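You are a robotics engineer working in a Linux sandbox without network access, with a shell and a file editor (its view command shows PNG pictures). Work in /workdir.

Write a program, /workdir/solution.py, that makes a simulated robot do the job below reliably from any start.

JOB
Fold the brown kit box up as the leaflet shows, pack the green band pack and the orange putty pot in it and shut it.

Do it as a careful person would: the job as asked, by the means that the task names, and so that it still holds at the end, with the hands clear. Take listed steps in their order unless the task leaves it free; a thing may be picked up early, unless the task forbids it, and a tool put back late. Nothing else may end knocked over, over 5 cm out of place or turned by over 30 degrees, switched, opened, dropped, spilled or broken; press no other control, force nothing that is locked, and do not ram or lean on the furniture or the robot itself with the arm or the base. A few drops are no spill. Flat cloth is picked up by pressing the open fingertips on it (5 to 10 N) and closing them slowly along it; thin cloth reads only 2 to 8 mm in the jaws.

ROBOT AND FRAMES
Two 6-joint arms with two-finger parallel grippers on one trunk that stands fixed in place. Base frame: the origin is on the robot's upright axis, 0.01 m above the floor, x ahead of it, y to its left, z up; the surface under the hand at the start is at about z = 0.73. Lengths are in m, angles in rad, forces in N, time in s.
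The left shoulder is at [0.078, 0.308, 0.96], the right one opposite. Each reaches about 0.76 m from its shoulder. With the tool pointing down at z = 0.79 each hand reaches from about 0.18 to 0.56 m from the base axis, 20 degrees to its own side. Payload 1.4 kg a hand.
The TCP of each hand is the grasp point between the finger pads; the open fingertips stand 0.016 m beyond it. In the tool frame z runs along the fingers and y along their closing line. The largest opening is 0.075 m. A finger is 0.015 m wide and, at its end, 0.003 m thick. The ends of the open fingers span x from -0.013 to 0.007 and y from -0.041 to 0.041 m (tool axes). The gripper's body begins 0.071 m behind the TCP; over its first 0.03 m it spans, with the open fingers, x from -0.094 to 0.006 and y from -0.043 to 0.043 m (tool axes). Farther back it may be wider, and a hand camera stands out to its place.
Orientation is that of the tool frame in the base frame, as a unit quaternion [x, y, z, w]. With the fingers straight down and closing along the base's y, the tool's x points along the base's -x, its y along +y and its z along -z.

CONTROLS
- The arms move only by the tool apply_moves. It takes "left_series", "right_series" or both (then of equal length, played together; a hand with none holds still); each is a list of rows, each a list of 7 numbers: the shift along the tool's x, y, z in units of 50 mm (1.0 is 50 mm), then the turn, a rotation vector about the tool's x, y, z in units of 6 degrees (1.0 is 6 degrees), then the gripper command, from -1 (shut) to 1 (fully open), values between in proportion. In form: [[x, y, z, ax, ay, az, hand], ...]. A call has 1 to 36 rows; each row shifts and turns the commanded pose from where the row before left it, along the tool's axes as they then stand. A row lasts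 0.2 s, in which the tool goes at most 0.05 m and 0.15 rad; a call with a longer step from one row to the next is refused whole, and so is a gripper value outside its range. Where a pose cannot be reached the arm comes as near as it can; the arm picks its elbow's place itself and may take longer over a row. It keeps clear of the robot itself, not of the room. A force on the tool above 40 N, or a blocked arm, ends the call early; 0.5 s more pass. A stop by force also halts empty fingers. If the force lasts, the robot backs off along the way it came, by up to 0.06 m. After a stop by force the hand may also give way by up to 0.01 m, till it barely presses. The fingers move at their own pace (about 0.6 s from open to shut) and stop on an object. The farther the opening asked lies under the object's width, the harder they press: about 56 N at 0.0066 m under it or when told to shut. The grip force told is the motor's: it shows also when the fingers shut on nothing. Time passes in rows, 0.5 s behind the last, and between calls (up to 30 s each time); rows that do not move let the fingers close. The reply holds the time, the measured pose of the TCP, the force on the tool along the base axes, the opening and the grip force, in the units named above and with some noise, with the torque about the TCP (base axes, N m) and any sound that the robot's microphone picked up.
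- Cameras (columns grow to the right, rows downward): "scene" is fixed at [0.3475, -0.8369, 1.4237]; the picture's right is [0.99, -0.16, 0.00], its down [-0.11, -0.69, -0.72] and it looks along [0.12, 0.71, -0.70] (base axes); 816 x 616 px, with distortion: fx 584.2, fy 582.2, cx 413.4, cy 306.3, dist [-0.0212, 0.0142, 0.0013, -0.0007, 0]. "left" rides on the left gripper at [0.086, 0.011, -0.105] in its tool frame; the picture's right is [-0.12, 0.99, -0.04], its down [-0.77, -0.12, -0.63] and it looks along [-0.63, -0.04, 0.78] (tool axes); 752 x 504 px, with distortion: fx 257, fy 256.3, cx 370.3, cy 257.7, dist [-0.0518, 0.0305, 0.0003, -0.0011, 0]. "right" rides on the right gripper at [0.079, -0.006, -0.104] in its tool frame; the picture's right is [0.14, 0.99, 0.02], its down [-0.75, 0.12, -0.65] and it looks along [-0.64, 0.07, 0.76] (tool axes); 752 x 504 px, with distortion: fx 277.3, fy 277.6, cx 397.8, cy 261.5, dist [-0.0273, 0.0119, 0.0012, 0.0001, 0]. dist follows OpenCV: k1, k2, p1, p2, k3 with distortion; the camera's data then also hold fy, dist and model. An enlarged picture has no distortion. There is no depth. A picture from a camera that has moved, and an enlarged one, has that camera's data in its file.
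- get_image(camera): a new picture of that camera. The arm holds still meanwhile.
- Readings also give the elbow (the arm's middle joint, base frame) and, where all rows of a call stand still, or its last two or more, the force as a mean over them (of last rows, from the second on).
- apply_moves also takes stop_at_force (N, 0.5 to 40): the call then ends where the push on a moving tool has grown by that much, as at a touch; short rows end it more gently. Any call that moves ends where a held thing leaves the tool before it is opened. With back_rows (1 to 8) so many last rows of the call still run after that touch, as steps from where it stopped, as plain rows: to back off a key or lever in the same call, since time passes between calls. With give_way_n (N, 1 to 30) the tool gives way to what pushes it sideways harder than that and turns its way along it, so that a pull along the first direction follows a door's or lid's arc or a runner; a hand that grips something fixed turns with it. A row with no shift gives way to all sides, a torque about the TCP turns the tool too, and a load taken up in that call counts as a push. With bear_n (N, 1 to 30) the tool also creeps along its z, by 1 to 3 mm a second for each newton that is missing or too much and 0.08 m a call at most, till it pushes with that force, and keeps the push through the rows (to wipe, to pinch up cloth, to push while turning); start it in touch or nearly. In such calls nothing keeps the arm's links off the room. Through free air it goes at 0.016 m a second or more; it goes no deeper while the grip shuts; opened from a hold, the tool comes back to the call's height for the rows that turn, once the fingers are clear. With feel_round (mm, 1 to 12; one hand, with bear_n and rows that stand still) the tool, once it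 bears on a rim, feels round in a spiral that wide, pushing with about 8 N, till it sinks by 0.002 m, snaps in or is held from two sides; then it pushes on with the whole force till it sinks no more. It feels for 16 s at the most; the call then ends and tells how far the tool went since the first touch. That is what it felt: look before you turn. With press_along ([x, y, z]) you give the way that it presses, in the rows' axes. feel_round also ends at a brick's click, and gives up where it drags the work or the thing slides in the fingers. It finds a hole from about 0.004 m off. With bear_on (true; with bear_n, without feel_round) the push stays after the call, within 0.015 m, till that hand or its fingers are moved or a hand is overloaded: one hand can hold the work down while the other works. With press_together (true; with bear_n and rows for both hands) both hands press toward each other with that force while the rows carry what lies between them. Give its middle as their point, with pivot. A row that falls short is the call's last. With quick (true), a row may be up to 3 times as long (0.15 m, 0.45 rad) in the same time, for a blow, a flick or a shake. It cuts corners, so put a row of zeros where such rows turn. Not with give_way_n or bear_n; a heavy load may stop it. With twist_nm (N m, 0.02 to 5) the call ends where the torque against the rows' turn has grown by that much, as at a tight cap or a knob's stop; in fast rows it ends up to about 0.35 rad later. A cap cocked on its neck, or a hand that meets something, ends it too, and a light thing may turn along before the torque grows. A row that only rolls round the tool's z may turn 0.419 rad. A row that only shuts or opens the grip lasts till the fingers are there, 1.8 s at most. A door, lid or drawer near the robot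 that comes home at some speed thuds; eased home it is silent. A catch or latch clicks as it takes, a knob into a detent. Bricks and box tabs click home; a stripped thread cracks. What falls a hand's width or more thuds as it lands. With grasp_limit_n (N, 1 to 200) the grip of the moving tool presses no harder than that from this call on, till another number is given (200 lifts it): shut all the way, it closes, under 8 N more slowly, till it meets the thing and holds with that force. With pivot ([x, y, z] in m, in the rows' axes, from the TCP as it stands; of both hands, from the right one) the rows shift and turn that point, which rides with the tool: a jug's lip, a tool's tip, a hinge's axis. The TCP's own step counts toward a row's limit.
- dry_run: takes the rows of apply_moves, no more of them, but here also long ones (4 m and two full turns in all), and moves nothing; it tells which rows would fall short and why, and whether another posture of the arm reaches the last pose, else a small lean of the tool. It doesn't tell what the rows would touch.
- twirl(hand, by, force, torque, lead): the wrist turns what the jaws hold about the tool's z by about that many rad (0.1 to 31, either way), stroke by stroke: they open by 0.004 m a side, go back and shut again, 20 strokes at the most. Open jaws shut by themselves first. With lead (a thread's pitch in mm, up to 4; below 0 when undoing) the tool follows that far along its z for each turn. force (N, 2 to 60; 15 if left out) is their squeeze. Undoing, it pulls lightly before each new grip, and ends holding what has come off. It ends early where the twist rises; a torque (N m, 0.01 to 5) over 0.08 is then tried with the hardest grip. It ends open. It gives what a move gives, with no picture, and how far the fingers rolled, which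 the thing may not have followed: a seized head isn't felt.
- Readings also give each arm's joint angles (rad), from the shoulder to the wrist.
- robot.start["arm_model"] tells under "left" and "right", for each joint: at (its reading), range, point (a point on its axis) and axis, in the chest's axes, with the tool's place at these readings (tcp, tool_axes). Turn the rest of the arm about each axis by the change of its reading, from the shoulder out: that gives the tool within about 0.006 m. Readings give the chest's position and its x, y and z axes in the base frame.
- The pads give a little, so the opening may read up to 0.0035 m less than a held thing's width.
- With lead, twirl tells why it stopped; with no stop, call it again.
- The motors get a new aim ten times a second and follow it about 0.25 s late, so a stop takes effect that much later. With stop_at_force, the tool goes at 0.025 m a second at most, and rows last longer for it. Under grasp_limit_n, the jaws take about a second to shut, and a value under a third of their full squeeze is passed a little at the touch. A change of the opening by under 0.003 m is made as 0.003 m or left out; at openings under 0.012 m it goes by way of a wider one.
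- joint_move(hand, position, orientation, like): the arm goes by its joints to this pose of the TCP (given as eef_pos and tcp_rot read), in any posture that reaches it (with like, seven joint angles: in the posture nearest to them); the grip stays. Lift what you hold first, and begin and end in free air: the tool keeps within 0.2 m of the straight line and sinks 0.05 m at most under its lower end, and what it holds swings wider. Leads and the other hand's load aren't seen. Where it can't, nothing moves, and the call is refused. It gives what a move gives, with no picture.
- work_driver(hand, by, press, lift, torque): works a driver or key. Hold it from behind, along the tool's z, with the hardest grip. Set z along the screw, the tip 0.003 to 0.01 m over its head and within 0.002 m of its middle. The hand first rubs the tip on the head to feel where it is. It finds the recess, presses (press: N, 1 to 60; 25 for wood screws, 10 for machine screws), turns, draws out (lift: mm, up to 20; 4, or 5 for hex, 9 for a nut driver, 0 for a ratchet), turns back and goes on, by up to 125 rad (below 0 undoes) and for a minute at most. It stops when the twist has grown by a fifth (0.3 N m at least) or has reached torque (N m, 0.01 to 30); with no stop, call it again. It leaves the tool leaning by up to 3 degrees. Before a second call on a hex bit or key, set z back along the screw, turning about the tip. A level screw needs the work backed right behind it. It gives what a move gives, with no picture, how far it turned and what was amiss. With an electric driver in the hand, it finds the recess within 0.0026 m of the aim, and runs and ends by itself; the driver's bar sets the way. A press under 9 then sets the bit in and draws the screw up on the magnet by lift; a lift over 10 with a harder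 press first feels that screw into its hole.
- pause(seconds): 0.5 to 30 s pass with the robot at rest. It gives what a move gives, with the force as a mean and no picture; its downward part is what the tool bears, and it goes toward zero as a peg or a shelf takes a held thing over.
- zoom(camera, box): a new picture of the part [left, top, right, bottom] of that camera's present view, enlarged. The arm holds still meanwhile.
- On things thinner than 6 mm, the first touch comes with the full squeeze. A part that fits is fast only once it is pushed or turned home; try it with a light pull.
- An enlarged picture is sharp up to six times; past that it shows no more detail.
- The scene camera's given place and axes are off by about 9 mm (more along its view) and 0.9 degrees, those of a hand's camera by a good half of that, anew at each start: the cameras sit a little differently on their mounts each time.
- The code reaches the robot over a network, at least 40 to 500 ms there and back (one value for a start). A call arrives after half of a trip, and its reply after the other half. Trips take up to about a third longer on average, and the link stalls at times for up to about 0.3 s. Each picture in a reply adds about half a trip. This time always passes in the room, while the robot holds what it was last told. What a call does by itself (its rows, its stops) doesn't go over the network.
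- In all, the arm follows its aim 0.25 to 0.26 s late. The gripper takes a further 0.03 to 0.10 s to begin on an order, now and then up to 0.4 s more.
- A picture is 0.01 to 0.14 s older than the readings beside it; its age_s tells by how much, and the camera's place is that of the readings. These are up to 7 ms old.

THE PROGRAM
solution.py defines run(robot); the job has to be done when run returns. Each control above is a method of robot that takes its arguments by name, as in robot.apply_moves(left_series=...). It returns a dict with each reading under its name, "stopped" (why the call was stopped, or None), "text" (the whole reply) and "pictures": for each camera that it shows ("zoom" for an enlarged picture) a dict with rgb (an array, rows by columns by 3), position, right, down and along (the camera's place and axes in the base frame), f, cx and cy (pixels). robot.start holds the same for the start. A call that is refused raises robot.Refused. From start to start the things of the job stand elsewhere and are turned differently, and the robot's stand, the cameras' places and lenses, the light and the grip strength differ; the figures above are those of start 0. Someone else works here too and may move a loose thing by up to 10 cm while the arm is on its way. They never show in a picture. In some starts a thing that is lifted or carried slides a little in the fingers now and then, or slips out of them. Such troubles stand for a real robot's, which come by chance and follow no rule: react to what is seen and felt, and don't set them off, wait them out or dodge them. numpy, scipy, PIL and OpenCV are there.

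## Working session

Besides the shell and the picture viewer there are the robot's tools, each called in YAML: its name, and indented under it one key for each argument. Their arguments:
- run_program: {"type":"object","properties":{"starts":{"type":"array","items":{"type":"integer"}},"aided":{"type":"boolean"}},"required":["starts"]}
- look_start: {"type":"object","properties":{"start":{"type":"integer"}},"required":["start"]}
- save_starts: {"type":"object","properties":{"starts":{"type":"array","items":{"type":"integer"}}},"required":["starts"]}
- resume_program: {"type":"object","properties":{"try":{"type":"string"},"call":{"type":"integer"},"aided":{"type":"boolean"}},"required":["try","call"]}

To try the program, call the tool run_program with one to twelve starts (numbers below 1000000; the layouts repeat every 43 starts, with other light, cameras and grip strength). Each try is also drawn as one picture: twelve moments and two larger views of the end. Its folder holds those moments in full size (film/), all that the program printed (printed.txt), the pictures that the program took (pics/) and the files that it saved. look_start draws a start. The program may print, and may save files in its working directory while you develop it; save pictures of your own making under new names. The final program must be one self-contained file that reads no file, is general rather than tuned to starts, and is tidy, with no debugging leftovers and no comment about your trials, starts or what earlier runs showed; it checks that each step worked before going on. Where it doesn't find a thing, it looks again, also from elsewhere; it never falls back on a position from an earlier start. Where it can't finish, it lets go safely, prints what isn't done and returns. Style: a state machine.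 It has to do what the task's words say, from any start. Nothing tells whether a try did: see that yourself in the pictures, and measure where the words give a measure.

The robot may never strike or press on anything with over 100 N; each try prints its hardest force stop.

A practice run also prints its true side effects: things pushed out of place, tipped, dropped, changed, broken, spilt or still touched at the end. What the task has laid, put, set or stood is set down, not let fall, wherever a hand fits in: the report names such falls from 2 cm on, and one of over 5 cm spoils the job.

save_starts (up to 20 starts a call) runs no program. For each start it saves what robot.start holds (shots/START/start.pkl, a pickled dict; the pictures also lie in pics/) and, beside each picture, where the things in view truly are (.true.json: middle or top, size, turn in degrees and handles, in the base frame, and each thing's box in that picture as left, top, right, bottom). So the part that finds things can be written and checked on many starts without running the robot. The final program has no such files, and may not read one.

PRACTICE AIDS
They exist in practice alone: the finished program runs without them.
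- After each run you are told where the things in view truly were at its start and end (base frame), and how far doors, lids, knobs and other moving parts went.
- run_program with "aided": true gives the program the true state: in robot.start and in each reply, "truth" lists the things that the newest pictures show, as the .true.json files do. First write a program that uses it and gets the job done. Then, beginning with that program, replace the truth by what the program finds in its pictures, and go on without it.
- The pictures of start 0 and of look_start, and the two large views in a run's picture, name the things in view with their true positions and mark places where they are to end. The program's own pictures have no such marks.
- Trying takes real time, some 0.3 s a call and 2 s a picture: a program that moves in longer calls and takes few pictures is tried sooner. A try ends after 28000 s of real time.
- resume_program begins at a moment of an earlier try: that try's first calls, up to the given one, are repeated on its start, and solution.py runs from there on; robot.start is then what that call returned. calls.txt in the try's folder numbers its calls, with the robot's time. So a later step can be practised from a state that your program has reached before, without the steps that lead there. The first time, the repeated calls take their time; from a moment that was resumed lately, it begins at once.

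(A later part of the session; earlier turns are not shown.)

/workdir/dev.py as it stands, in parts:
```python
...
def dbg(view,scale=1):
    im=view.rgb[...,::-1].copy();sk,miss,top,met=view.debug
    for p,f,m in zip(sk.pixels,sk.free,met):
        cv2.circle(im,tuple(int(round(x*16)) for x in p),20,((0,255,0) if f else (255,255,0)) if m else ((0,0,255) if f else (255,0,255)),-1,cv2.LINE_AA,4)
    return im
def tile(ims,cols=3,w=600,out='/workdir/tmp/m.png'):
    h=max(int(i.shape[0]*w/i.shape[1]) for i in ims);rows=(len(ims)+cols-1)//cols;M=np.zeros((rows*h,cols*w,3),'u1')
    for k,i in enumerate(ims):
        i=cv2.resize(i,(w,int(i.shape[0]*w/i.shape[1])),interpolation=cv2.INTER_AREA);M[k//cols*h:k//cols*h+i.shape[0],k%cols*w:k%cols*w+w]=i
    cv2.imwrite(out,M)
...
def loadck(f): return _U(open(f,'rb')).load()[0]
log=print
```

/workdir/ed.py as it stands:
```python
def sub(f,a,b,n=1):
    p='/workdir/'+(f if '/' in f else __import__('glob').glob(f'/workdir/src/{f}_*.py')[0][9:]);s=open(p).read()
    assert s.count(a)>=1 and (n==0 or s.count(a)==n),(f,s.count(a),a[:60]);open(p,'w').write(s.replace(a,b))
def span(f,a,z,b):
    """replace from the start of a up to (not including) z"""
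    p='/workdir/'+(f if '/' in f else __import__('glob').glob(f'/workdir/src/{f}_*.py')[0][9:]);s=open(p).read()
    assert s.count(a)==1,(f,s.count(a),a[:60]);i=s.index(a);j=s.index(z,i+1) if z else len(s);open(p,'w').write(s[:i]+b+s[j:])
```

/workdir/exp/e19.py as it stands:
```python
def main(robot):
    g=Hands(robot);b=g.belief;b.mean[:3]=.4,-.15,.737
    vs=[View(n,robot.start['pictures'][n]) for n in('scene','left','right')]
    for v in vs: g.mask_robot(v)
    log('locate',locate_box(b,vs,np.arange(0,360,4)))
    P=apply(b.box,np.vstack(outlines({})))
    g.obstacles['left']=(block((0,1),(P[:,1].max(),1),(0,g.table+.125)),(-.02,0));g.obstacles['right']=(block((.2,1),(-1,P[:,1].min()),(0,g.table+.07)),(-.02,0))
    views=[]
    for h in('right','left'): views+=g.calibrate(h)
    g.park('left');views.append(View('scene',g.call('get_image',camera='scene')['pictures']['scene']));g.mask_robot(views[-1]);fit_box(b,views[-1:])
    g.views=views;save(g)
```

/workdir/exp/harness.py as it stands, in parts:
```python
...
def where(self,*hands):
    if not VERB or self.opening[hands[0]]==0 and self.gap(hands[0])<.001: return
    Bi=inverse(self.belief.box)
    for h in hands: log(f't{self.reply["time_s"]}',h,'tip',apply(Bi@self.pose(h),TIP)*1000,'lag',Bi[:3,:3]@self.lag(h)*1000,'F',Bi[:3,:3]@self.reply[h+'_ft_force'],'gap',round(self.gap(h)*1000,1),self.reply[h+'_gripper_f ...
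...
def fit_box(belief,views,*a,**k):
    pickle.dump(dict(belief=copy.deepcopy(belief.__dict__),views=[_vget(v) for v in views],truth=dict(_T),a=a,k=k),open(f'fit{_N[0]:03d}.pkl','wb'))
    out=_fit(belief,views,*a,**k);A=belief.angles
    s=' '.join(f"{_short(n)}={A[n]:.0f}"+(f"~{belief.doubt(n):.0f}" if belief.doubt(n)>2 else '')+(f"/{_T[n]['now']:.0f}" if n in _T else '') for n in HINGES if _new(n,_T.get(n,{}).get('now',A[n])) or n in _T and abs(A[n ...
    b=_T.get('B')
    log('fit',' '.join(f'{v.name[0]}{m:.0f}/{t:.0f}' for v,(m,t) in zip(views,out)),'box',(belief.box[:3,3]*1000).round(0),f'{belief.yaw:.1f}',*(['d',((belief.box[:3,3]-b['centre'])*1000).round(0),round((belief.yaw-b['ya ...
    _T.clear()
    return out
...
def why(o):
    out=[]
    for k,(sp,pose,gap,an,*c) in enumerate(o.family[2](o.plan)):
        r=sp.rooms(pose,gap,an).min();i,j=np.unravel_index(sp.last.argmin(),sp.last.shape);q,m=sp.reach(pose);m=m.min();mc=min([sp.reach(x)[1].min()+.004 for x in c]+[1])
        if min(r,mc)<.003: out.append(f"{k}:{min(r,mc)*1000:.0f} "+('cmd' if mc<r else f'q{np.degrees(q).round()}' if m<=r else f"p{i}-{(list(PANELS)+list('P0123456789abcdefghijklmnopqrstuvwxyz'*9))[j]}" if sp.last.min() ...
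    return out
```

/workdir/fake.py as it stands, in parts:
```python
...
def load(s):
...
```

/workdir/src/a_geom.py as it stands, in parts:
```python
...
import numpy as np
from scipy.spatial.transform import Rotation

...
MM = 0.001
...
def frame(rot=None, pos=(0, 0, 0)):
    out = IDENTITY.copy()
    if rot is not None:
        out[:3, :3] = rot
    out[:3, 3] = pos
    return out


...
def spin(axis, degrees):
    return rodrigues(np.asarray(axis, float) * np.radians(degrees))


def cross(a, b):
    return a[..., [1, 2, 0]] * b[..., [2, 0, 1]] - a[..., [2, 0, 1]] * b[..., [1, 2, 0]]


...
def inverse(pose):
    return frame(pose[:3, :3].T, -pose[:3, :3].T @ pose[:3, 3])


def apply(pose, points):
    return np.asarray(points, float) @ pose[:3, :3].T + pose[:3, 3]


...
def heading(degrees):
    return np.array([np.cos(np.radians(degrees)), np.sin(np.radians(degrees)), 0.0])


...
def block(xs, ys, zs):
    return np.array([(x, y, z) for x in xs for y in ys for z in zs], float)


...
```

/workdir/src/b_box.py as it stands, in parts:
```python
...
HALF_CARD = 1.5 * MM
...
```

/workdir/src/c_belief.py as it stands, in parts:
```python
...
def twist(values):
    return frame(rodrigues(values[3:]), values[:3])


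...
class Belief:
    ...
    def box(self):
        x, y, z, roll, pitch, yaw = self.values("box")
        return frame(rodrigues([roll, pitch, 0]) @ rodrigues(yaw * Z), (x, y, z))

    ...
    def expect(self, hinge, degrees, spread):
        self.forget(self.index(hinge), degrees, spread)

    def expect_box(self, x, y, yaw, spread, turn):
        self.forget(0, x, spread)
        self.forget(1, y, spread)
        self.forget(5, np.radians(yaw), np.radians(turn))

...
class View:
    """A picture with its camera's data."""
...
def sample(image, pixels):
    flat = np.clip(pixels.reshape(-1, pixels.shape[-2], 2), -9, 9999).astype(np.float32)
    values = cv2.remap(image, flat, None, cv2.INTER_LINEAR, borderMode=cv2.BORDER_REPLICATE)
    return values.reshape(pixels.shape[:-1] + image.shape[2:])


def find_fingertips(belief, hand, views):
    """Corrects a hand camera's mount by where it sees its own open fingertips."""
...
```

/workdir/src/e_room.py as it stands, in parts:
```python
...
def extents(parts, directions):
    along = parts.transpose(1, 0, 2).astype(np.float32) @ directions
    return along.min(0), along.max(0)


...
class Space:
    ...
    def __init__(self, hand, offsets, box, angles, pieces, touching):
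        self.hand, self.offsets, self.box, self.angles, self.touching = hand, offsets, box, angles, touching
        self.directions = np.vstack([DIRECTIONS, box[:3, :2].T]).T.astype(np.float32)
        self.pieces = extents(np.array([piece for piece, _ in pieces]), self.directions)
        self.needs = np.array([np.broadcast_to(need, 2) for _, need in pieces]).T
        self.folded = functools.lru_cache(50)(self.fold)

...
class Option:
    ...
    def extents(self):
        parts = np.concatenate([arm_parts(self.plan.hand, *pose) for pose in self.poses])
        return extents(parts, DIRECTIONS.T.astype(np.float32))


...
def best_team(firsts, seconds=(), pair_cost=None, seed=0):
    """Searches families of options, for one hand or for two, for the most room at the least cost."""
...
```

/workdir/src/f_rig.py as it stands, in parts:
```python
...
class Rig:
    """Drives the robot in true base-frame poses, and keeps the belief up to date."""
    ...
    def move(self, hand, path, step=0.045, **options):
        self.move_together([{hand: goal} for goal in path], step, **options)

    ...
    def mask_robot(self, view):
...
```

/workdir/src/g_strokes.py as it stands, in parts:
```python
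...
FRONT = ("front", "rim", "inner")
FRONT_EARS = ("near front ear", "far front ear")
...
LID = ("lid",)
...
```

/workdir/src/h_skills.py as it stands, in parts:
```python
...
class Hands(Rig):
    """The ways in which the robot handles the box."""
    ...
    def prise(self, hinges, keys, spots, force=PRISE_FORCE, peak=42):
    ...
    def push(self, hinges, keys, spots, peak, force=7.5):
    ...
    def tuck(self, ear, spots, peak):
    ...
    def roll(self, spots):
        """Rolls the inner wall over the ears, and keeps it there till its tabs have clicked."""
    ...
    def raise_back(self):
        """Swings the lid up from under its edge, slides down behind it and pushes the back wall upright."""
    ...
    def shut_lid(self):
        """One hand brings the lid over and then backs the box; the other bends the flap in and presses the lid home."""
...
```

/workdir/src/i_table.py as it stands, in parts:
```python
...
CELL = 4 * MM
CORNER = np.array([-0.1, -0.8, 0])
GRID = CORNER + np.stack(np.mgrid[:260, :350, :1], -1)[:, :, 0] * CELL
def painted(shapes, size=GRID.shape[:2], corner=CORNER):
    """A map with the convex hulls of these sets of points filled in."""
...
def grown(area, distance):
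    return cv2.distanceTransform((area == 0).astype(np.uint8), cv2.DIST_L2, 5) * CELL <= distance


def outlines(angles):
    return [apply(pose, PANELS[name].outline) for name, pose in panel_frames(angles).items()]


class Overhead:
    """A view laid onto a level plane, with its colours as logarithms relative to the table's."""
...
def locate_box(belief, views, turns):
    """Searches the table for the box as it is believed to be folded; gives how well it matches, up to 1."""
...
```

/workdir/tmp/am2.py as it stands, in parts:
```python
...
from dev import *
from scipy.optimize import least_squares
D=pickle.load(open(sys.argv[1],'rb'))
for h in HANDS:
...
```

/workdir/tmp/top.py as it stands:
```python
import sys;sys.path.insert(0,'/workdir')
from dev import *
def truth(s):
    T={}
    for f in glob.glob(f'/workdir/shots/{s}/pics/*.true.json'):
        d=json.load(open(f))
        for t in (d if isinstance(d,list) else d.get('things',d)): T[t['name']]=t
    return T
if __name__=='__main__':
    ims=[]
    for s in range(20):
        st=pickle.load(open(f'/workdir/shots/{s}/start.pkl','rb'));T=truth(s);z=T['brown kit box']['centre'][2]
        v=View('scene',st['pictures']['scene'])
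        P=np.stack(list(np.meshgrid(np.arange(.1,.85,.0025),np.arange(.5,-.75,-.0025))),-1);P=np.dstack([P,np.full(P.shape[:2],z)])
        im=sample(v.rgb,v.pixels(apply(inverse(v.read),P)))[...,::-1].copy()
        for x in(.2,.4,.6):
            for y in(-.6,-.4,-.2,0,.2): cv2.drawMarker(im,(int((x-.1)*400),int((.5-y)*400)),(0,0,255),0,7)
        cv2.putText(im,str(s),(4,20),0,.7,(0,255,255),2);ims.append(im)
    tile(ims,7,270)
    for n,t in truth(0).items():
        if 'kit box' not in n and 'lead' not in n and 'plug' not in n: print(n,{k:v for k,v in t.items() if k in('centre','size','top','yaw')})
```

View /workdir/tmp/m.png

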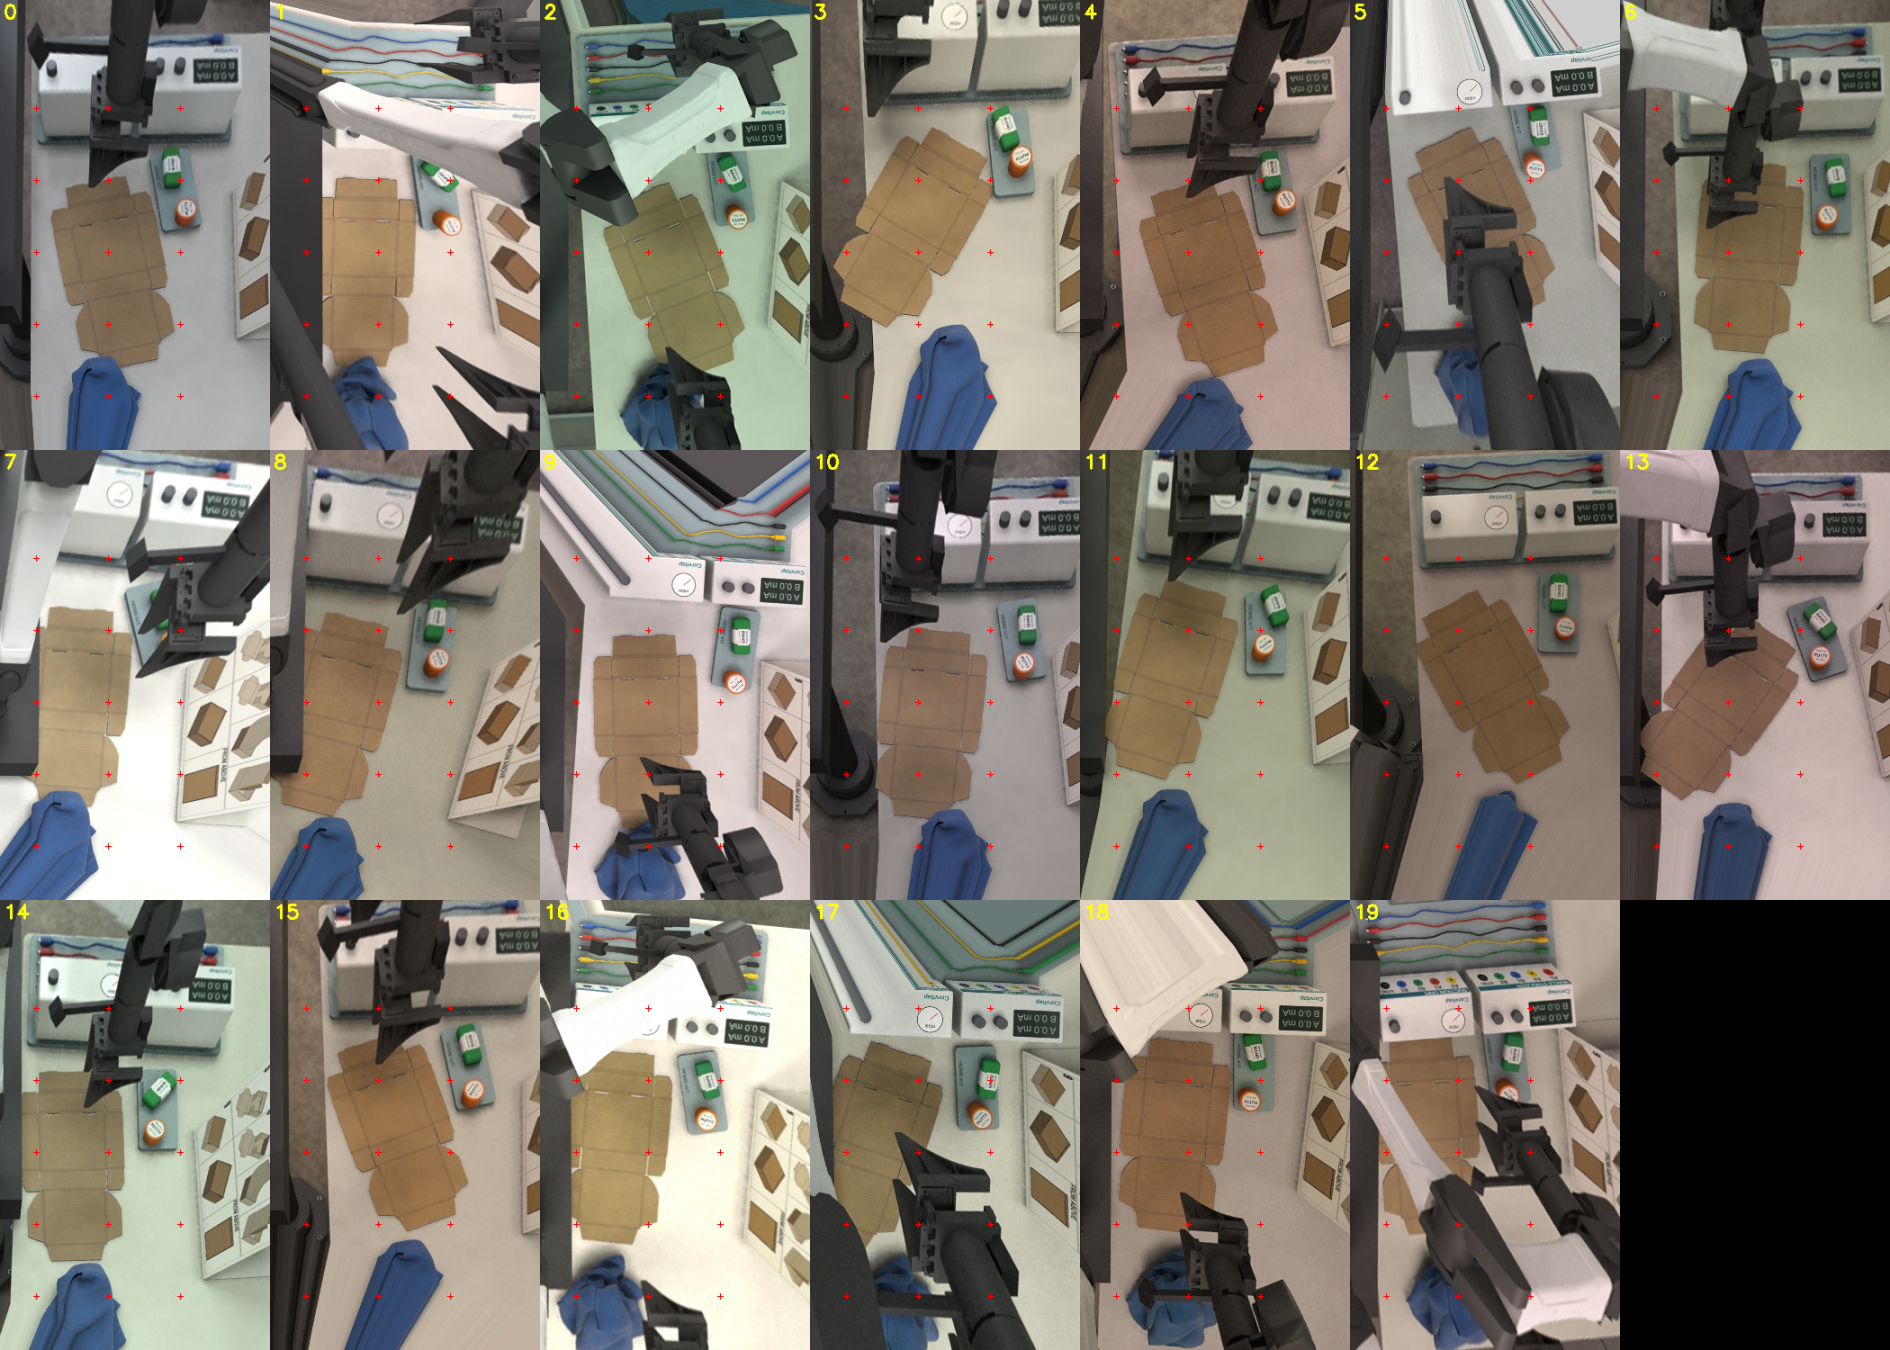

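```bash
cd /workdir; cat > tmp/t3.py <<'E'
import sys;sys.path.insert(0,'/workdir/tmp')
from top import *
def replay(s):
    V=loadck(glob.glob(f'/workdir/runs/071_start{s}/ck*')[0]).views
    st=pickle.load(open(f'/workdir/shots/{s}/start.pkl','rb'))
    class R: start=st
    g=Rig(R);b=g.belief;b.mean[:3]=.4,-.15,.737
    vs=[View(n,st['pictures'][n]) for n in('scene','left','right')]
    for v in vs: g.mask_robot(v)
    locate_box(b,vs,np.arange(0,360,4));return g,b,V
if __name__=='__main__':
  ims=[]
  for s,ks in((3,(0,5)),(8,(0,4)),(17,(0,)),(1,(2,))):
    g,b,V=replay(s)
    for i,v in enumerate(V[:6]):
        if i%3==0: find_fingertips(b,v.name,V[i:i+3])
        fit_box(b,[v])
        if i in ks: ims.append(dbg(v))
  tile(ims,3,520)
E
rm tmp/m.png; python3 tmp/t3.py
```

```text
(no output)
```

View /workdir/tmp/m.png

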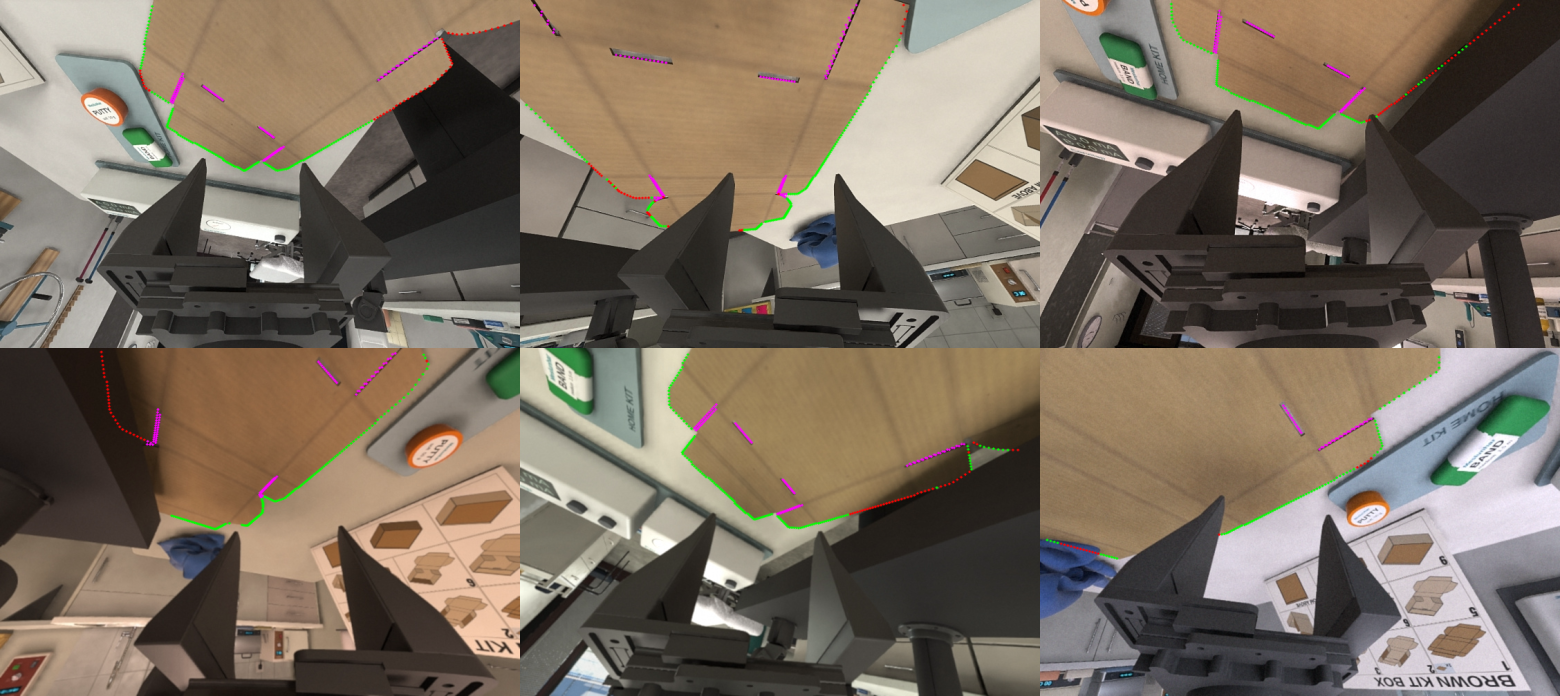

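```bash
cd /workdir; cat > tmp/t4.py <<'E'
import sys,warnings;sys.path.insert(0,'/workdir/tmp');warnings.simplefilter('ignore')
from top import *
A=[];B=[]
for s in(1,3,4,5,7,8,10,12,14,17):
    g=loadck(glob.glob(f'/workdir/runs/071_start{s}/ck*')[0]);b=g.belief
    O=[Overhead(b,v) for v in g.views]
    C=np.nanmedian([np.where(o.seen[...,None],o.colour,np.nan) for o in O],0)
    A.append(np.nan_to_num(np.exp(C)*200).clip(0,255).astype('u1')[30:230,20:290,::-1])
    w=np.nan_to_num(C[...,0]-C[...,2]);l=np.nan_to_num(C.mean(2))
    B.append((np.dstack([w<-.06,l<-.4,np.isnan(C[...,0])*.4+(w>.2)*.6])*255).astype('u1')[30:230,20:290])
tile(A+B,5,330)
E
rm tmp/m.png; python3 tmp/t4.py
```

```text
(no output)
```

View /workdir/tmp/m.png

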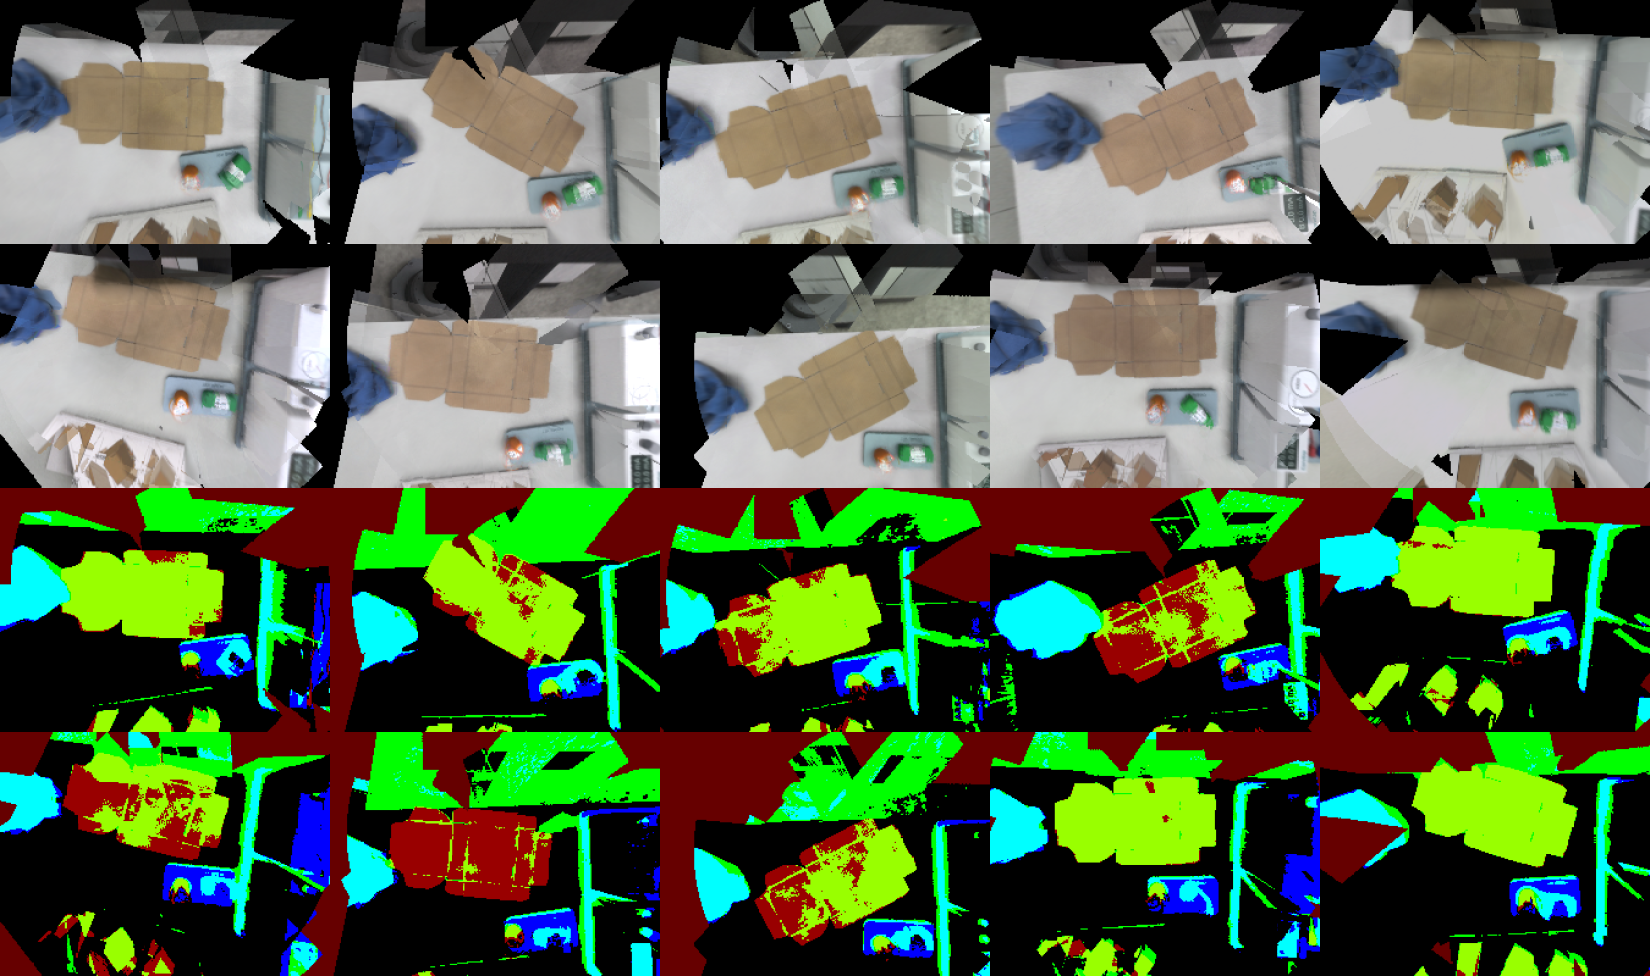

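```bash
cd /workdir; cat >> src/i_table.py <<'E'


def prism(points, low, high):
    return np.vstack([np.asarray(points) * [1, 1, 0] + level * Z for level in (low, high)])


class TableMap:
    """What surrounds the flat blank: the table's near edge, the instruments on its left, and loose things."""

    def __init__(self, belief, views):
        overheads = [Overhead(belief, view) for view in views]
        colour = np.ma.median(np.ma.array([o.colour for o in overheads],
                                          mask=[np.dstack([~o.seen] * 3) for o in overheads]), 0)
        self.centre = belief.box[:3, 3]
        blank = painted(apply(belief.box, outline) for outline in outlines({}))
        self.known = ~colour.mask[..., 0] & ~grown(blank, 6 * MM)
        self.dark = colour.data.mean(2) < -0.4
        self.brink, self.fence = self.border(180), self.border(90)
        within = (self.brink[1] - GRID @ self.brink[0] > 0.02) & (self.fence[1] - GRID @ self.fence[0] > 8 * MM)
        tinted = np.abs(colour.data[..., 0] - colour.data[..., 2] - 0.07) > 0.14
        things = ((self.dark | tinted) & self.known & within).astype(np.uint8)
        things = cv2.morphologyEx(things, cv2.MORPH_OPEN, np.ones((3, 3)))
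        table = self.centre[2]
        way, distance = self.fence
        wall = [way * (distance + depth) + np.cross(way, Z) * along for depth in (0.01, 1) for along in (0, 1)]
        self.pieces = [prism(wall, 0, table + 0.125)]
        for contour in cv2.findContours(things, cv2.RETR_EXTERNAL, cv2.CHAIN_APPROX_SIMPLE)[0]:
            columns, rows = cv2.convexHull(contour)[:, 0].T
            hull = GRID[rows, columns]
            if 100 < cv2.contourArea(contour) and np.linalg.norm(hull - (0.42, -0.2, 0), axis=1).min() < 0.42:
                heap = np.median(colour.data[painted([hull]) > 0]) < -0.55
                self.pieces.append(prism(hull, 0, table + (0.07 if heap else 0.01)))
        taken = painted(self.pieces) + (GRID @ way > distance) > 0
        outside, inside = (cv2.distanceTransform(area.astype(np.uint8), cv2.DIST_L2, 5) for area in (~taken, taken))
        self.spare = (outside - inside) * CELL

    def border(self, bearing):
        """The straight line, roughly across this bearing, at which the bright table ends: its normal and distance."""
        best = -np.inf,
        near = self.known & (np.abs((GRID - self.centre) @ heading(bearing + 90)) < 0.33)
        for way in map(heading, bearing + np.arange(-14, 14.1, 0.5)):
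            bins = np.clip(((GRID - self.centre)[near] @ way / CELL).astype(int), 0, 120)
            share = (np.bincount(bins, self.dark[near], 121) + 1) / (np.bincount(bins, minlength=121) + 2)
            rise = np.correlate(share, [-0.1] * 6 + [-0.2] * 2 + [0.5] * 2) - 0.002 * np.arange(112)
            step = rise[15:].argmax() + 15
            best = max(best, (rise[step], (step + 8) * CELL + self.centre @ way, tuple(way)))
        return np.array(best[2]), best[1]

    def clearance(self, points):
        return sample(self.spare, (points - CORNER)[..., 1::-1] / CELL)

    def support(self, points):
        """How far points are within the table's near edge."""
        return self.brink[1] - points @ self.brink[0]


# ----------------------------------------------------------------------------
# The things to be packed
# ----------------------------------------------------------------------------

ROUND = np.array([heading(angle) for angle in range(0, 360, 10)])
MAT = 10 * MM


class Item:
    """A flat thing of a strong colour; its pose is that of the middle of its underside."""

    def __init__(self, name, size, corner, tint):
        self.name, self.size, self.tint = name, np.array(size) * MM, tint
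        self.round = size[0] == size[1]
        self.outline = np.sign(ROUND.round(3)) * (self.size / 2 - corner * MM) + ROUND * corner * MM
        self.body = prism(self.outline, 0, self.size[2])
        self.pose, self.packed = None, False

    def hull(self, view, expected=None):
        """How far its colour reaches in each direction of a picture, and where that is in plain sight."""
        colour = np.log(view.smooth)
        colour -= np.median(colour[colour[..., 2] >= np.percentile(colour[..., 2], 90)], 0)
        mask = (self.tint(*colour.transpose(2, 0, 1)) & (view.smooth.max(2) > 45)).astype(np.uint8)
        if expected is not None:
            mask *= expected
        mask = cv2.morphologyEx(mask, cv2.MORPH_OPEN, np.ones((2, 2)))
        _, labels, stats, _ = cv2.connectedComponentsWithStats(mask)
        areas = np.r_[0, stats[1:, cv2.CC_STAT_AREA]]
        pixels = np.argwhere((areas > max(20, areas.max() / 8))[labels])[:, ::-1] - 0.5
        if len(pixels) < 60:
            return None
        tips = pixels[(pixels @ ROUND[:, :2].T).argmax(0)]
        plain = view.inside(tips) & (sample(view.hidden, tips) == 0)
        return (tips * ROUND[:, :2]).sum(1), plain
E
cat > tmp/t5.py <<'E'
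import sys,warnings;sys.path.insert(0,'/workdir/tmp');warnings.simplefilter('ignore')
from top import *
A=[]
for s in(1,3,4,5,7,8,10,12,14,17):
    g=loadck(glob.glob(f'/workdir/runs/071_start{s}/ck*')[0]);b=g.belief;T=truth(s)
    t=time.time();M=TableMap(b,g.views);t=time.time()-t
    O=[Overhead(b,v) for v in g.views]
    C=np.nanmedian([np.where(o.seen[...,None],o.colour,np.nan) for o in O],0)
    im=np.nan_to_num(np.exp(C)*200).clip(0,255).astype('u1')[...,::-1].copy()
    im[np.abs(M.spare)<.0045]=0,0,255;im[np.abs(M.support(GRID))<.003]=0,255,255;A.append(im[30:230,20:290])
    o=[]
    for n in('green band pack','orange putty pot'):
        v=g.views[1];c=np.log(v.smooth);c-=np.median(c[c[...,2]>=np.percentile(c[...,2],90)],0)
        k=(c[...,1]-c[...,0]>.35)&(c[...,1]-c[...,2]>.1) if n[0]=='g' else c[...,0]-c[...,2]>.7
        k&=v.smooth.max(2)>45
        if k.any(): o+=[np.median(c[k],0)]
    print(s,round(t,1),[round(p[:,2].max()-b.box[2,3],2) for p in M.pieces],*o)
tile(A,5,330)
E
rm tmp/m.png; python3 tmp/t5.py | sed 's/np.float64//g'
```

```text
1 0.4 [(0.12), (0.01), (0.01), (0.07), (0.01), (0.07)] [-1.29 -0.44 -0.92] [-0.47 -1.01 -1.87]
3 0.4 [(0.12), (0.01), (0.01), (0.01), (0.07)] [-1.23 -0.48 -1.02] [-0.5  -1.08 -1.51]
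4 0.4 [(0.12), (0.01), (0.01), (0.01), (0.01), (0.07)] [-1.33 -0.59 -1.  ] [-0.49 -1.   -1.6 ]
5 0.4 [(0.12), (0.01), (0.01), (0.01), (0.07)] [-1.34 -0.62 -1.14] [-0.59 -1.14 -1.42]
7 0.4 [(0.12), (0.01), (0.07), (0.01), (0.01), (0.07)] [-1.4  -0.53 -1.06] [-0.5  -1.06 -2.  ]
8 0.4 [(0.12), (0.01), (0.01), (0.01), (0.01), (0.07)] [-1.34 -0.57 -0.93] [-0.53 -1.05 -1.77]
10 0.4 [(0.12), (0.01), (0.01), (0.01), (0.07), (0.07)] [-1.2  -0.49 -0.83] [-0.39 -0.93 -1.43]
12 0.4 [(0.12), (0.01), (0.07)] [-1.42 -0.51 -1.03] [-0.6  -1.09 -1.74]
14 0.4 [(0.12), (0.01), (0.01), (0.01), (0.07)] [-1.35 -0.38 -0.98] [-0.5  -1.03 -1.73]
17 0.4 [(0.12), (0.01), (0.07), (0.01), (0.01), (0.07), (0.07)] [-1.37 -0.5  -1.05] [-0.44 -1.02 -1.66]
```

View /workdir/tmp/m.png

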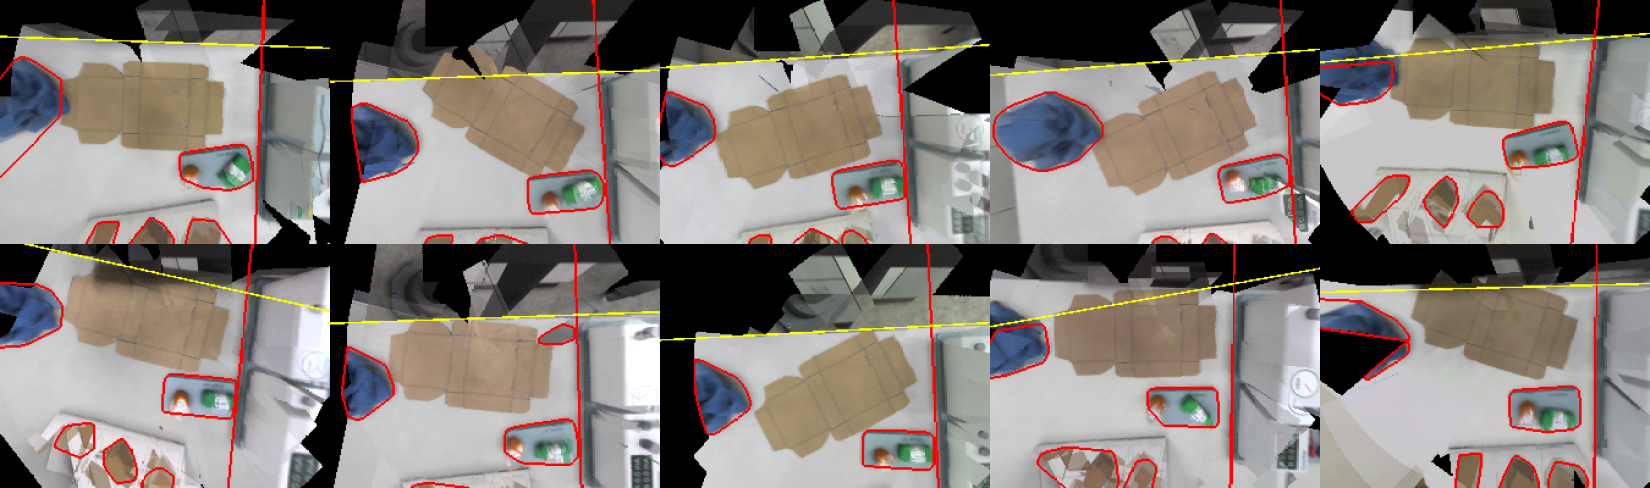

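```bash
cd /workdir; python3 - <<'E'
from ed import *
span('i','        colour = np.ma.median(','        things = cv2.morph','''        colours = np.ma.array([o.colour for o in overheads], mask=[np.dstack([~o.seen] * 3) for o in overheads])
        colour = np.ma.median(colours, 0).data
        warmth = colour[..., 0] - colour[..., 2]
        self.centre = belief.box[:3, 3]
        blank = painted(apply(belief.box, outline) for outline in outlines({}))
        self.known = ~colours.mask.all((0, 3)) & ~grown(blank, 6 * MM)
        self.dark = (colour.mean(2) < -0.4) & (warmth > -0.4)
        self.brink, self.fence = self.border(180), self.border(90)
        within = (self.support(GRID) > 0.02) & (self.before_fence(GRID) > 8 * MM)
        things = (np.abs(warmth - 0.07) > 0.14) | (colours.mean(3).max(0).filled(0) < -0.5)
        things = (things & self.known & within).astype(np.uint8)
''')
sub('i','np.median(colour.data[painted','np.median(colour[painted')
sub('i','''        return self.brink[1] - points @ self.brink[0]
''','''        return self.brink[1] - points @ self.brink[0]

    def before_fence(self, points):
        return self.fence[1] - points @ self.fence[0]
''')
span('i','class Item:',None,'''class Item:
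    """A flat thing of a strong colour; its pose is that of the middle of its underside."""

    def __init__(self, name, size, corner, tint):
        self.name, self.size, self.tint = name, np.array(size) * MM, tint
        self.round = size[0] == size[1]
        self.outline = np.sign(ROUND) * (self.size / 2 - corner * MM) + ROUND * corner * MM
        self.body = prism(self.outline, 0, self.size[2])
        self.pose, self.packed = None, False

    def rays(self, view):
        """The camera's rays that show its colour, and which of them are in plain sight."""
        colour = np.log(view.smooth)
        colour -= np.median(colour[colour[..., 2] >= np.percentile(colour[..., 2], 90)], 0)
        mask = (self.tint(*colour.transpose(2, 0, 1)) & (view.smooth.max(2) > 40)).astype(np.uint8)
        pixels = np.argwhere(cv2.morphologyEx(mask, cv2.MORPH_OPEN, np.ones((3, 3))))[:, ::-1]
        if not len(pixels):
            return np.zeros((0, 3)), np.zeros(0, bool)
        flat = cv2.undistortPoints(((pixels - view.centre) / view.focal)[:, None], np.eye(3), view.dist)[:, 0]
        return np.c_[flat, np.ones(len(flat))], view.inside(pixels) & (view.hidden[pixels[:, 1], pixels[:, 0]] == 0)

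    def fit(self, camera, rays, plain, guesses, spreads):
        """The pose near one of the guesses whose outline best matches the rays, and the share that matches."""
        reach = rays @ ROUND.T
        plain, reach = plain[reach.argmax(0)], reach.max(0)

        def misses(change, guess):
            body = apply(inverse(camera) @ guess @ twist(change * spreads), self.body)
            depth = np.maximum(body[:, 2:], 0.01)
            return np.r_[((body / depth @ ROUND.T).max(0) - reach)[plain] / (0.004 + MM / depth.mean()), change]

        result, guess = min(((least_squares(misses, np.zeros(6), loss="cauchy", max_nfev=40, args=(guess,)), guess)
                             for guess in guesses), key=lambda found: found[0].cost)
        return guess @ twist(result.x * spreads), (np.abs(result.fun[:-6]) < 2).sum() / len(ROUND)

    def find(self, belief, table_map, view):
        """Its pose where a view shows it lying, and how much of its outline matches."""
        camera = belief.camera(view)[0]
        rays, plain = self.rays(view)
        ways = rays @ camera[:3, :3].T
        spots = camera[:3, 3] + ways * ((belief.box[2, 3] + self.size[2] - camera[2, 3]) / np.minimum(ways[:, 2:], -0.01))
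        on_table = (table_map.before_fence(spots) > -0.03) & (table_map.support(spots) > 0)
        on_table &= np.linalg.norm((spots - (0.5, -0.1, 0))[:, :2], axis=1) < 0.42
        if on_table.sum() < 60:
            return None, 0
        own = on_table & (np.linalg.norm(spots - np.median(spots[on_table], 0), axis=1) < self.size[0] + 0.02)
        middle = np.append(cv2.minAreaRect(spots[own if own.any() else on_table, :2].astype(np.float32))[0], belief.box[2, 3])
        in_box = (np.abs(apply(inverse(belief.box), middle)) < 0.08).all()
        middle[2] += HALF_CARD if in_box else MAT * (table_map.clearance(middle[None])[0] < 0.01) - HALF_CARD
        guesses = [frame(spin(Z, yaw), middle) for yaw in range(0, 1 if self.round else 180, 30)]
        return self.fit(camera, rays[own], plain[own], guesses, (0.03, 0.03, 0.0005, 0.002, 0.002, 0.6))


def make_items():
    return [Item("green band pack", (100, 46, 18), 10, lambda red, green, blue: (green - red > 0.45) & (green - blue > 0.2)),
            Item("orange putty pot", (56, 56, 24), 28, lambda red, green, blue: (red - blue > 0.6) & (red - green > 0.38))]
''')
sub('i','range(0, 360, 10)','range(5, 360, 10)')
sub('a','from scipy.spatial','from scipy.optimize import least_squares\nfrom scipy.spatial')
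sub('e','extents(np.array([piece for piece, _ in pieces]), self.directions)','np.concatenate([extents(piece[None], self.directions) for piece, _ in pieces], 1)')
E
cat > tmp/t6.py <<'E'
import sys,warnings;sys.path.insert(0,'/workdir/tmp');warnings.simplefilter('ignore')
from top import *
for s in(1,3,4,5,7,8,10,12,14,17):
    g=loadck(glob.glob(f'/workdir/runs/071_start{s}/ck*')[0]);b=g.belief;T=truth(s);M=TableMap(b,g.views);o=[]
    for it in make_items():
        R=[it.find(b,M,v) for v in g.views[:6]];t=T[it.name];o.append('|')
        for p,q in sorted(R,key=lambda r:-r[1])[:3]:
            if q>0: o+=['%.1f'%q,'[%.0f %.0f'%tuple((p[:2,3]-t['centre'][:2])*1000)+(']' if it.round else ' %.0f]'%((np.degrees(np.arctan2(p[1,0],p[0,0]))-t['yaw']+90)%180-90))]
    print(s,len(M.pieces),*o)
E
python3 tmp/t6.py
cat > tmp/feas.py <<'E'
"""room of each step over a grid of places"""
import os;os.environ["OMP_NUM_THREADS"]=os.environ["OPENBLAS_NUM_THREADS"]="1"
import sys,itertools,pickle;sys.path.insert(0,'/workdir');import fake,numpy as np
G,r=fake.load(0);globals().update({k:v for k,v in G.items() if not k.startswith('__')});G['log']=G['fine']=G['ang']=lambda *a:0;G['VERB']=0
class Stop(Exception): pass
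K=[(0,),(180,)];KEYS=[(0,0,0),(5,20,15),(10,42,20),(30,43,20),(65,44,20),(90,50,22)];FL=((-65,65),(-65,65));W=((-76,76),(-200,170));sp=((-65,65),(-65,0));LS=((-65,65),(-230,-160))
S=[('farP',lambda g:g.prise(('far',),K,FL),{'far':15},.25),('far',lambda g:g.push(('far',),K,FL,142),{'far':78},.25),('nearP',lambda g:g.prise(('near',),K,FL),{'near':15},.25),('near',lambda g:g.push(('near',),K,FL,142),{'near':78},.25)]
S+=[(e,lambda g,e=e,p=p:g.tuck(e,W,p),{e:a},.25) for e,p,a in(('far back ear',152,92),('near back ear',152,92),('far front ear',124,76),('near front ear',124,76))]
S+=[('frontP',lambda g:g.prise(FRONT,KEYS,sp,8,70),{'front':3,'rim':15,'inner':6},.25),('front',lambda g:g.push(FRONT,KEYS,sp,140,6),{'front':42,'rim':23,'inner':6},.25),('roll',lambda g:g.roll(((-65,65),(-200,0))),dict.fromkeys((*FRONT,*FRONT_EARS,'near','far'),89.5),.25)]
for w,p,a in(('far wing',165,95),('near wing',165,95),('flap',115,66)): S+=[(w+'P',lambda g,w=w:g.prise((w,),K,LS,8),{w:15},.11),(w,lambda g,w=w,p=p:g.push((w,),K,LS,p,6),{w:a},.11)]
S+=[('lid',lambda g:g.prise(LID,K,((-45,45),(20,50)),7,40),{'lid':18},.17),('raise',lambda g:g.raise_back(),{'back':42,'lid':20},.17),('shut',lambda g:g.shut_lid(),{},.17)]
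def ev(a):
    i,x,yi,yaw,dy=a;g=Hands(r);b=g.belief;b.mean[2]=.742;b.expect_box(x,yi-S[i][3]+dy,yaw,.001,1)
    for s in S[:i]:
        for n,v in s[2].items(): b.expect(n,v,1)
    g.obstacles={'l':(block((0,1),(yi+.01,1),(0,g.table+.125)),0),'r':(block((x-.1,x+.1),(-1,yi-.61),(0,g.table+.07)),0)}
    out=[]
    def rm(*s):
        t=min([t for t in(best_team(*s,seed=k) for k in range(1)) if t],key=lambda t:t.cost,default=None);out.append((t.room,t.cost,str(t.plans),[why(o) for o in t.options]) if t else(-.099,.999,'',''))
        if not t or len(out)>={'roll':3,'shut':2}.get(S[i][0],1): raise Stop
        return t.plans
    G['roomiest']=rm;g.travel=lambda h,p,gap:g.move(h,[(p,gap)])
    try: S[i][1](g)
    except (Stop,Trouble): pass
    return a,out
if __name__=='__main__':
    from multiprocessing import Pool
    R=dict(Pool(2).map(ev,list(itertools.product(range(len(S)),(.31,.35,.39,.43),(.08,.16,.24),(-15,0,15),(0,))),4));pickle.dump(R,open('/workdir/tmp/feas.pkl','wb'))
E
./mk exp/e19.py; time timeout 560 python3 tmp/feas.py
```

```text
1 6 | 0.9 [7 7 3] 0.5 [1 -3 21] 0.4 [1 -3 14] | 0.7 [3 1] 0.7 [2 -2] 0.6 [4 10]
3 5 | 0.7 [-8 4 -8] 0.5 [-6 3 -0] 0.5 [22 -2 -55] | 0.7 [-4 -1] 0.7 [-3 1] 0.7 [-5 5]
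4 6 | 0.9 [15 2 -1] 0.7 [6 -3 -9] 0.6 [6 -5 -9] | 0.6 [11 -3] 0.5 [2 -4] 0.5 [-11 -8]
5 4 | 0.7 [-4 2 -7] 0.5 [11 6 -19] 0.4 [-4 1 -9] | 0.8 [3 2] 0.6 [1 -1] 0.6 [-0 3]
7 6 | 1.0 [16 5 1] 0.8 [-4 2 -8] 0.7 [-4 -2 -10] | 0.5 [2 -5] 0.4 [-38 -15] 0.4 [2 2]
8 6 | 0.8 [-4 3 -5] 0.7 [-6 6 -3] 0.6 [-4 5 -7] | 0.7 [-0 -2] 0.5 [-30 -9] 0.5 [-40 -2]
10 3 | 0.6 [-1 -1 4] 0.5 [-6 3 -7] 0.5 [-16 6 5] | 0.8 [-4 -4] 0.7 [-7 8] 0.7 [-1 -2]
12 3 | 1.0 [20 0 1] 0.8 [6 -11 -5] 0.5 [-3 -8 7] | 0.8 [8 -12] 0.7 [5 -10] 0.5 [6 -9]
14 5 | 0.9 [13 2 4] 0.8 [3 6 -3] 0.7 [1 2 -2] | 0.7 [2 -1] 0.5 [-31 1] 0.5 [-22 -3]
17 7 | 0.6 [-6 10 -7] 0.6 [32 -8 -60] 0.5 [0 10 1] | 0.5 [-18 1] 0.4 [2 15] 0.4 [-39 3]
real	9m20.018s
user	0m0.442s
sys	0m0.095s
```

```bash
cd /workdir; pkill -f feas.py; sed -i 's/R=dict(Pool(2).map(ev,list(itertools.product(range(len(S)),(.31,.35,.39,.43),(.08,.16,.24),(-15,0,15),(0,))),4));pickle.dump(R,open(.\/workdir\/tmp\/feas.pkl.,.wb.))/R={}\n    for a,o in Pool(2).imap(ev,list(itertools.product(range(len(S)),(.33,.38,.43),(.08,.22),(-15,0,15),(0,)))): R[a]=o;pickle.dump(R,open("\/workdir\/tmp\/feas.pkl","wb"))/' tmp/feas.py; nohup python3 tmp/feas.py > tmp/feas.log 2>&1 &
cd /workdir; cat > tmp/t7.py <<'E'
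import sys,warnings;sys.path.insert(0,'/workdir/tmp');warnings.simplefilter('ignore')
from top import *
A=[]
for s in(1,7,12):
    g=loadck(glob.glob(f'/workdir/runs/071_start{s}/ck*')[0]);b=g.belief;T=truth(s);M=TableMap(b,g.views);o=[]
    for it in make_items():
        R=[(*it.find(b,M,v),v) for v in g.views[:6]]
        for p,q,v in sorted(R,key=lambda r:-r[1])[:3]:
            im=v.rgb[...,::-1].copy();rays,pl=it.rays(v);px=v.pixels(rays).round().astype(int);m=np.zeros(im.shape[:2],'u1');m[px[:,1].clip(0,503),px[:,0].clip(0,751)]=1
            P=v.pixels(apply(inverse(b.camera(v)[0])@p,it.body));c=P.mean(0);k=200/max(np.ptp(P,axis=0).max(),40);W=np.array([[k,0,150-c[0]*k],[0,k,130-c[1]*k]])
            im=cv2.warpAffine(im,W,(300,260));cv2.drawContours(im,cv2.findContours(cv2.warpAffine(m,W,(300,260)),0,1)[0],-1,(255,0,0));cv2.polylines(im,[cv2.convexHull((P*k+W[:,2]).astype('i4'))],True,(0,0,255));A.append(im)
tile(A,6,260)
E
rm tmp/m.png; python3 tmp/t7.py
```

```text
(no output)
```

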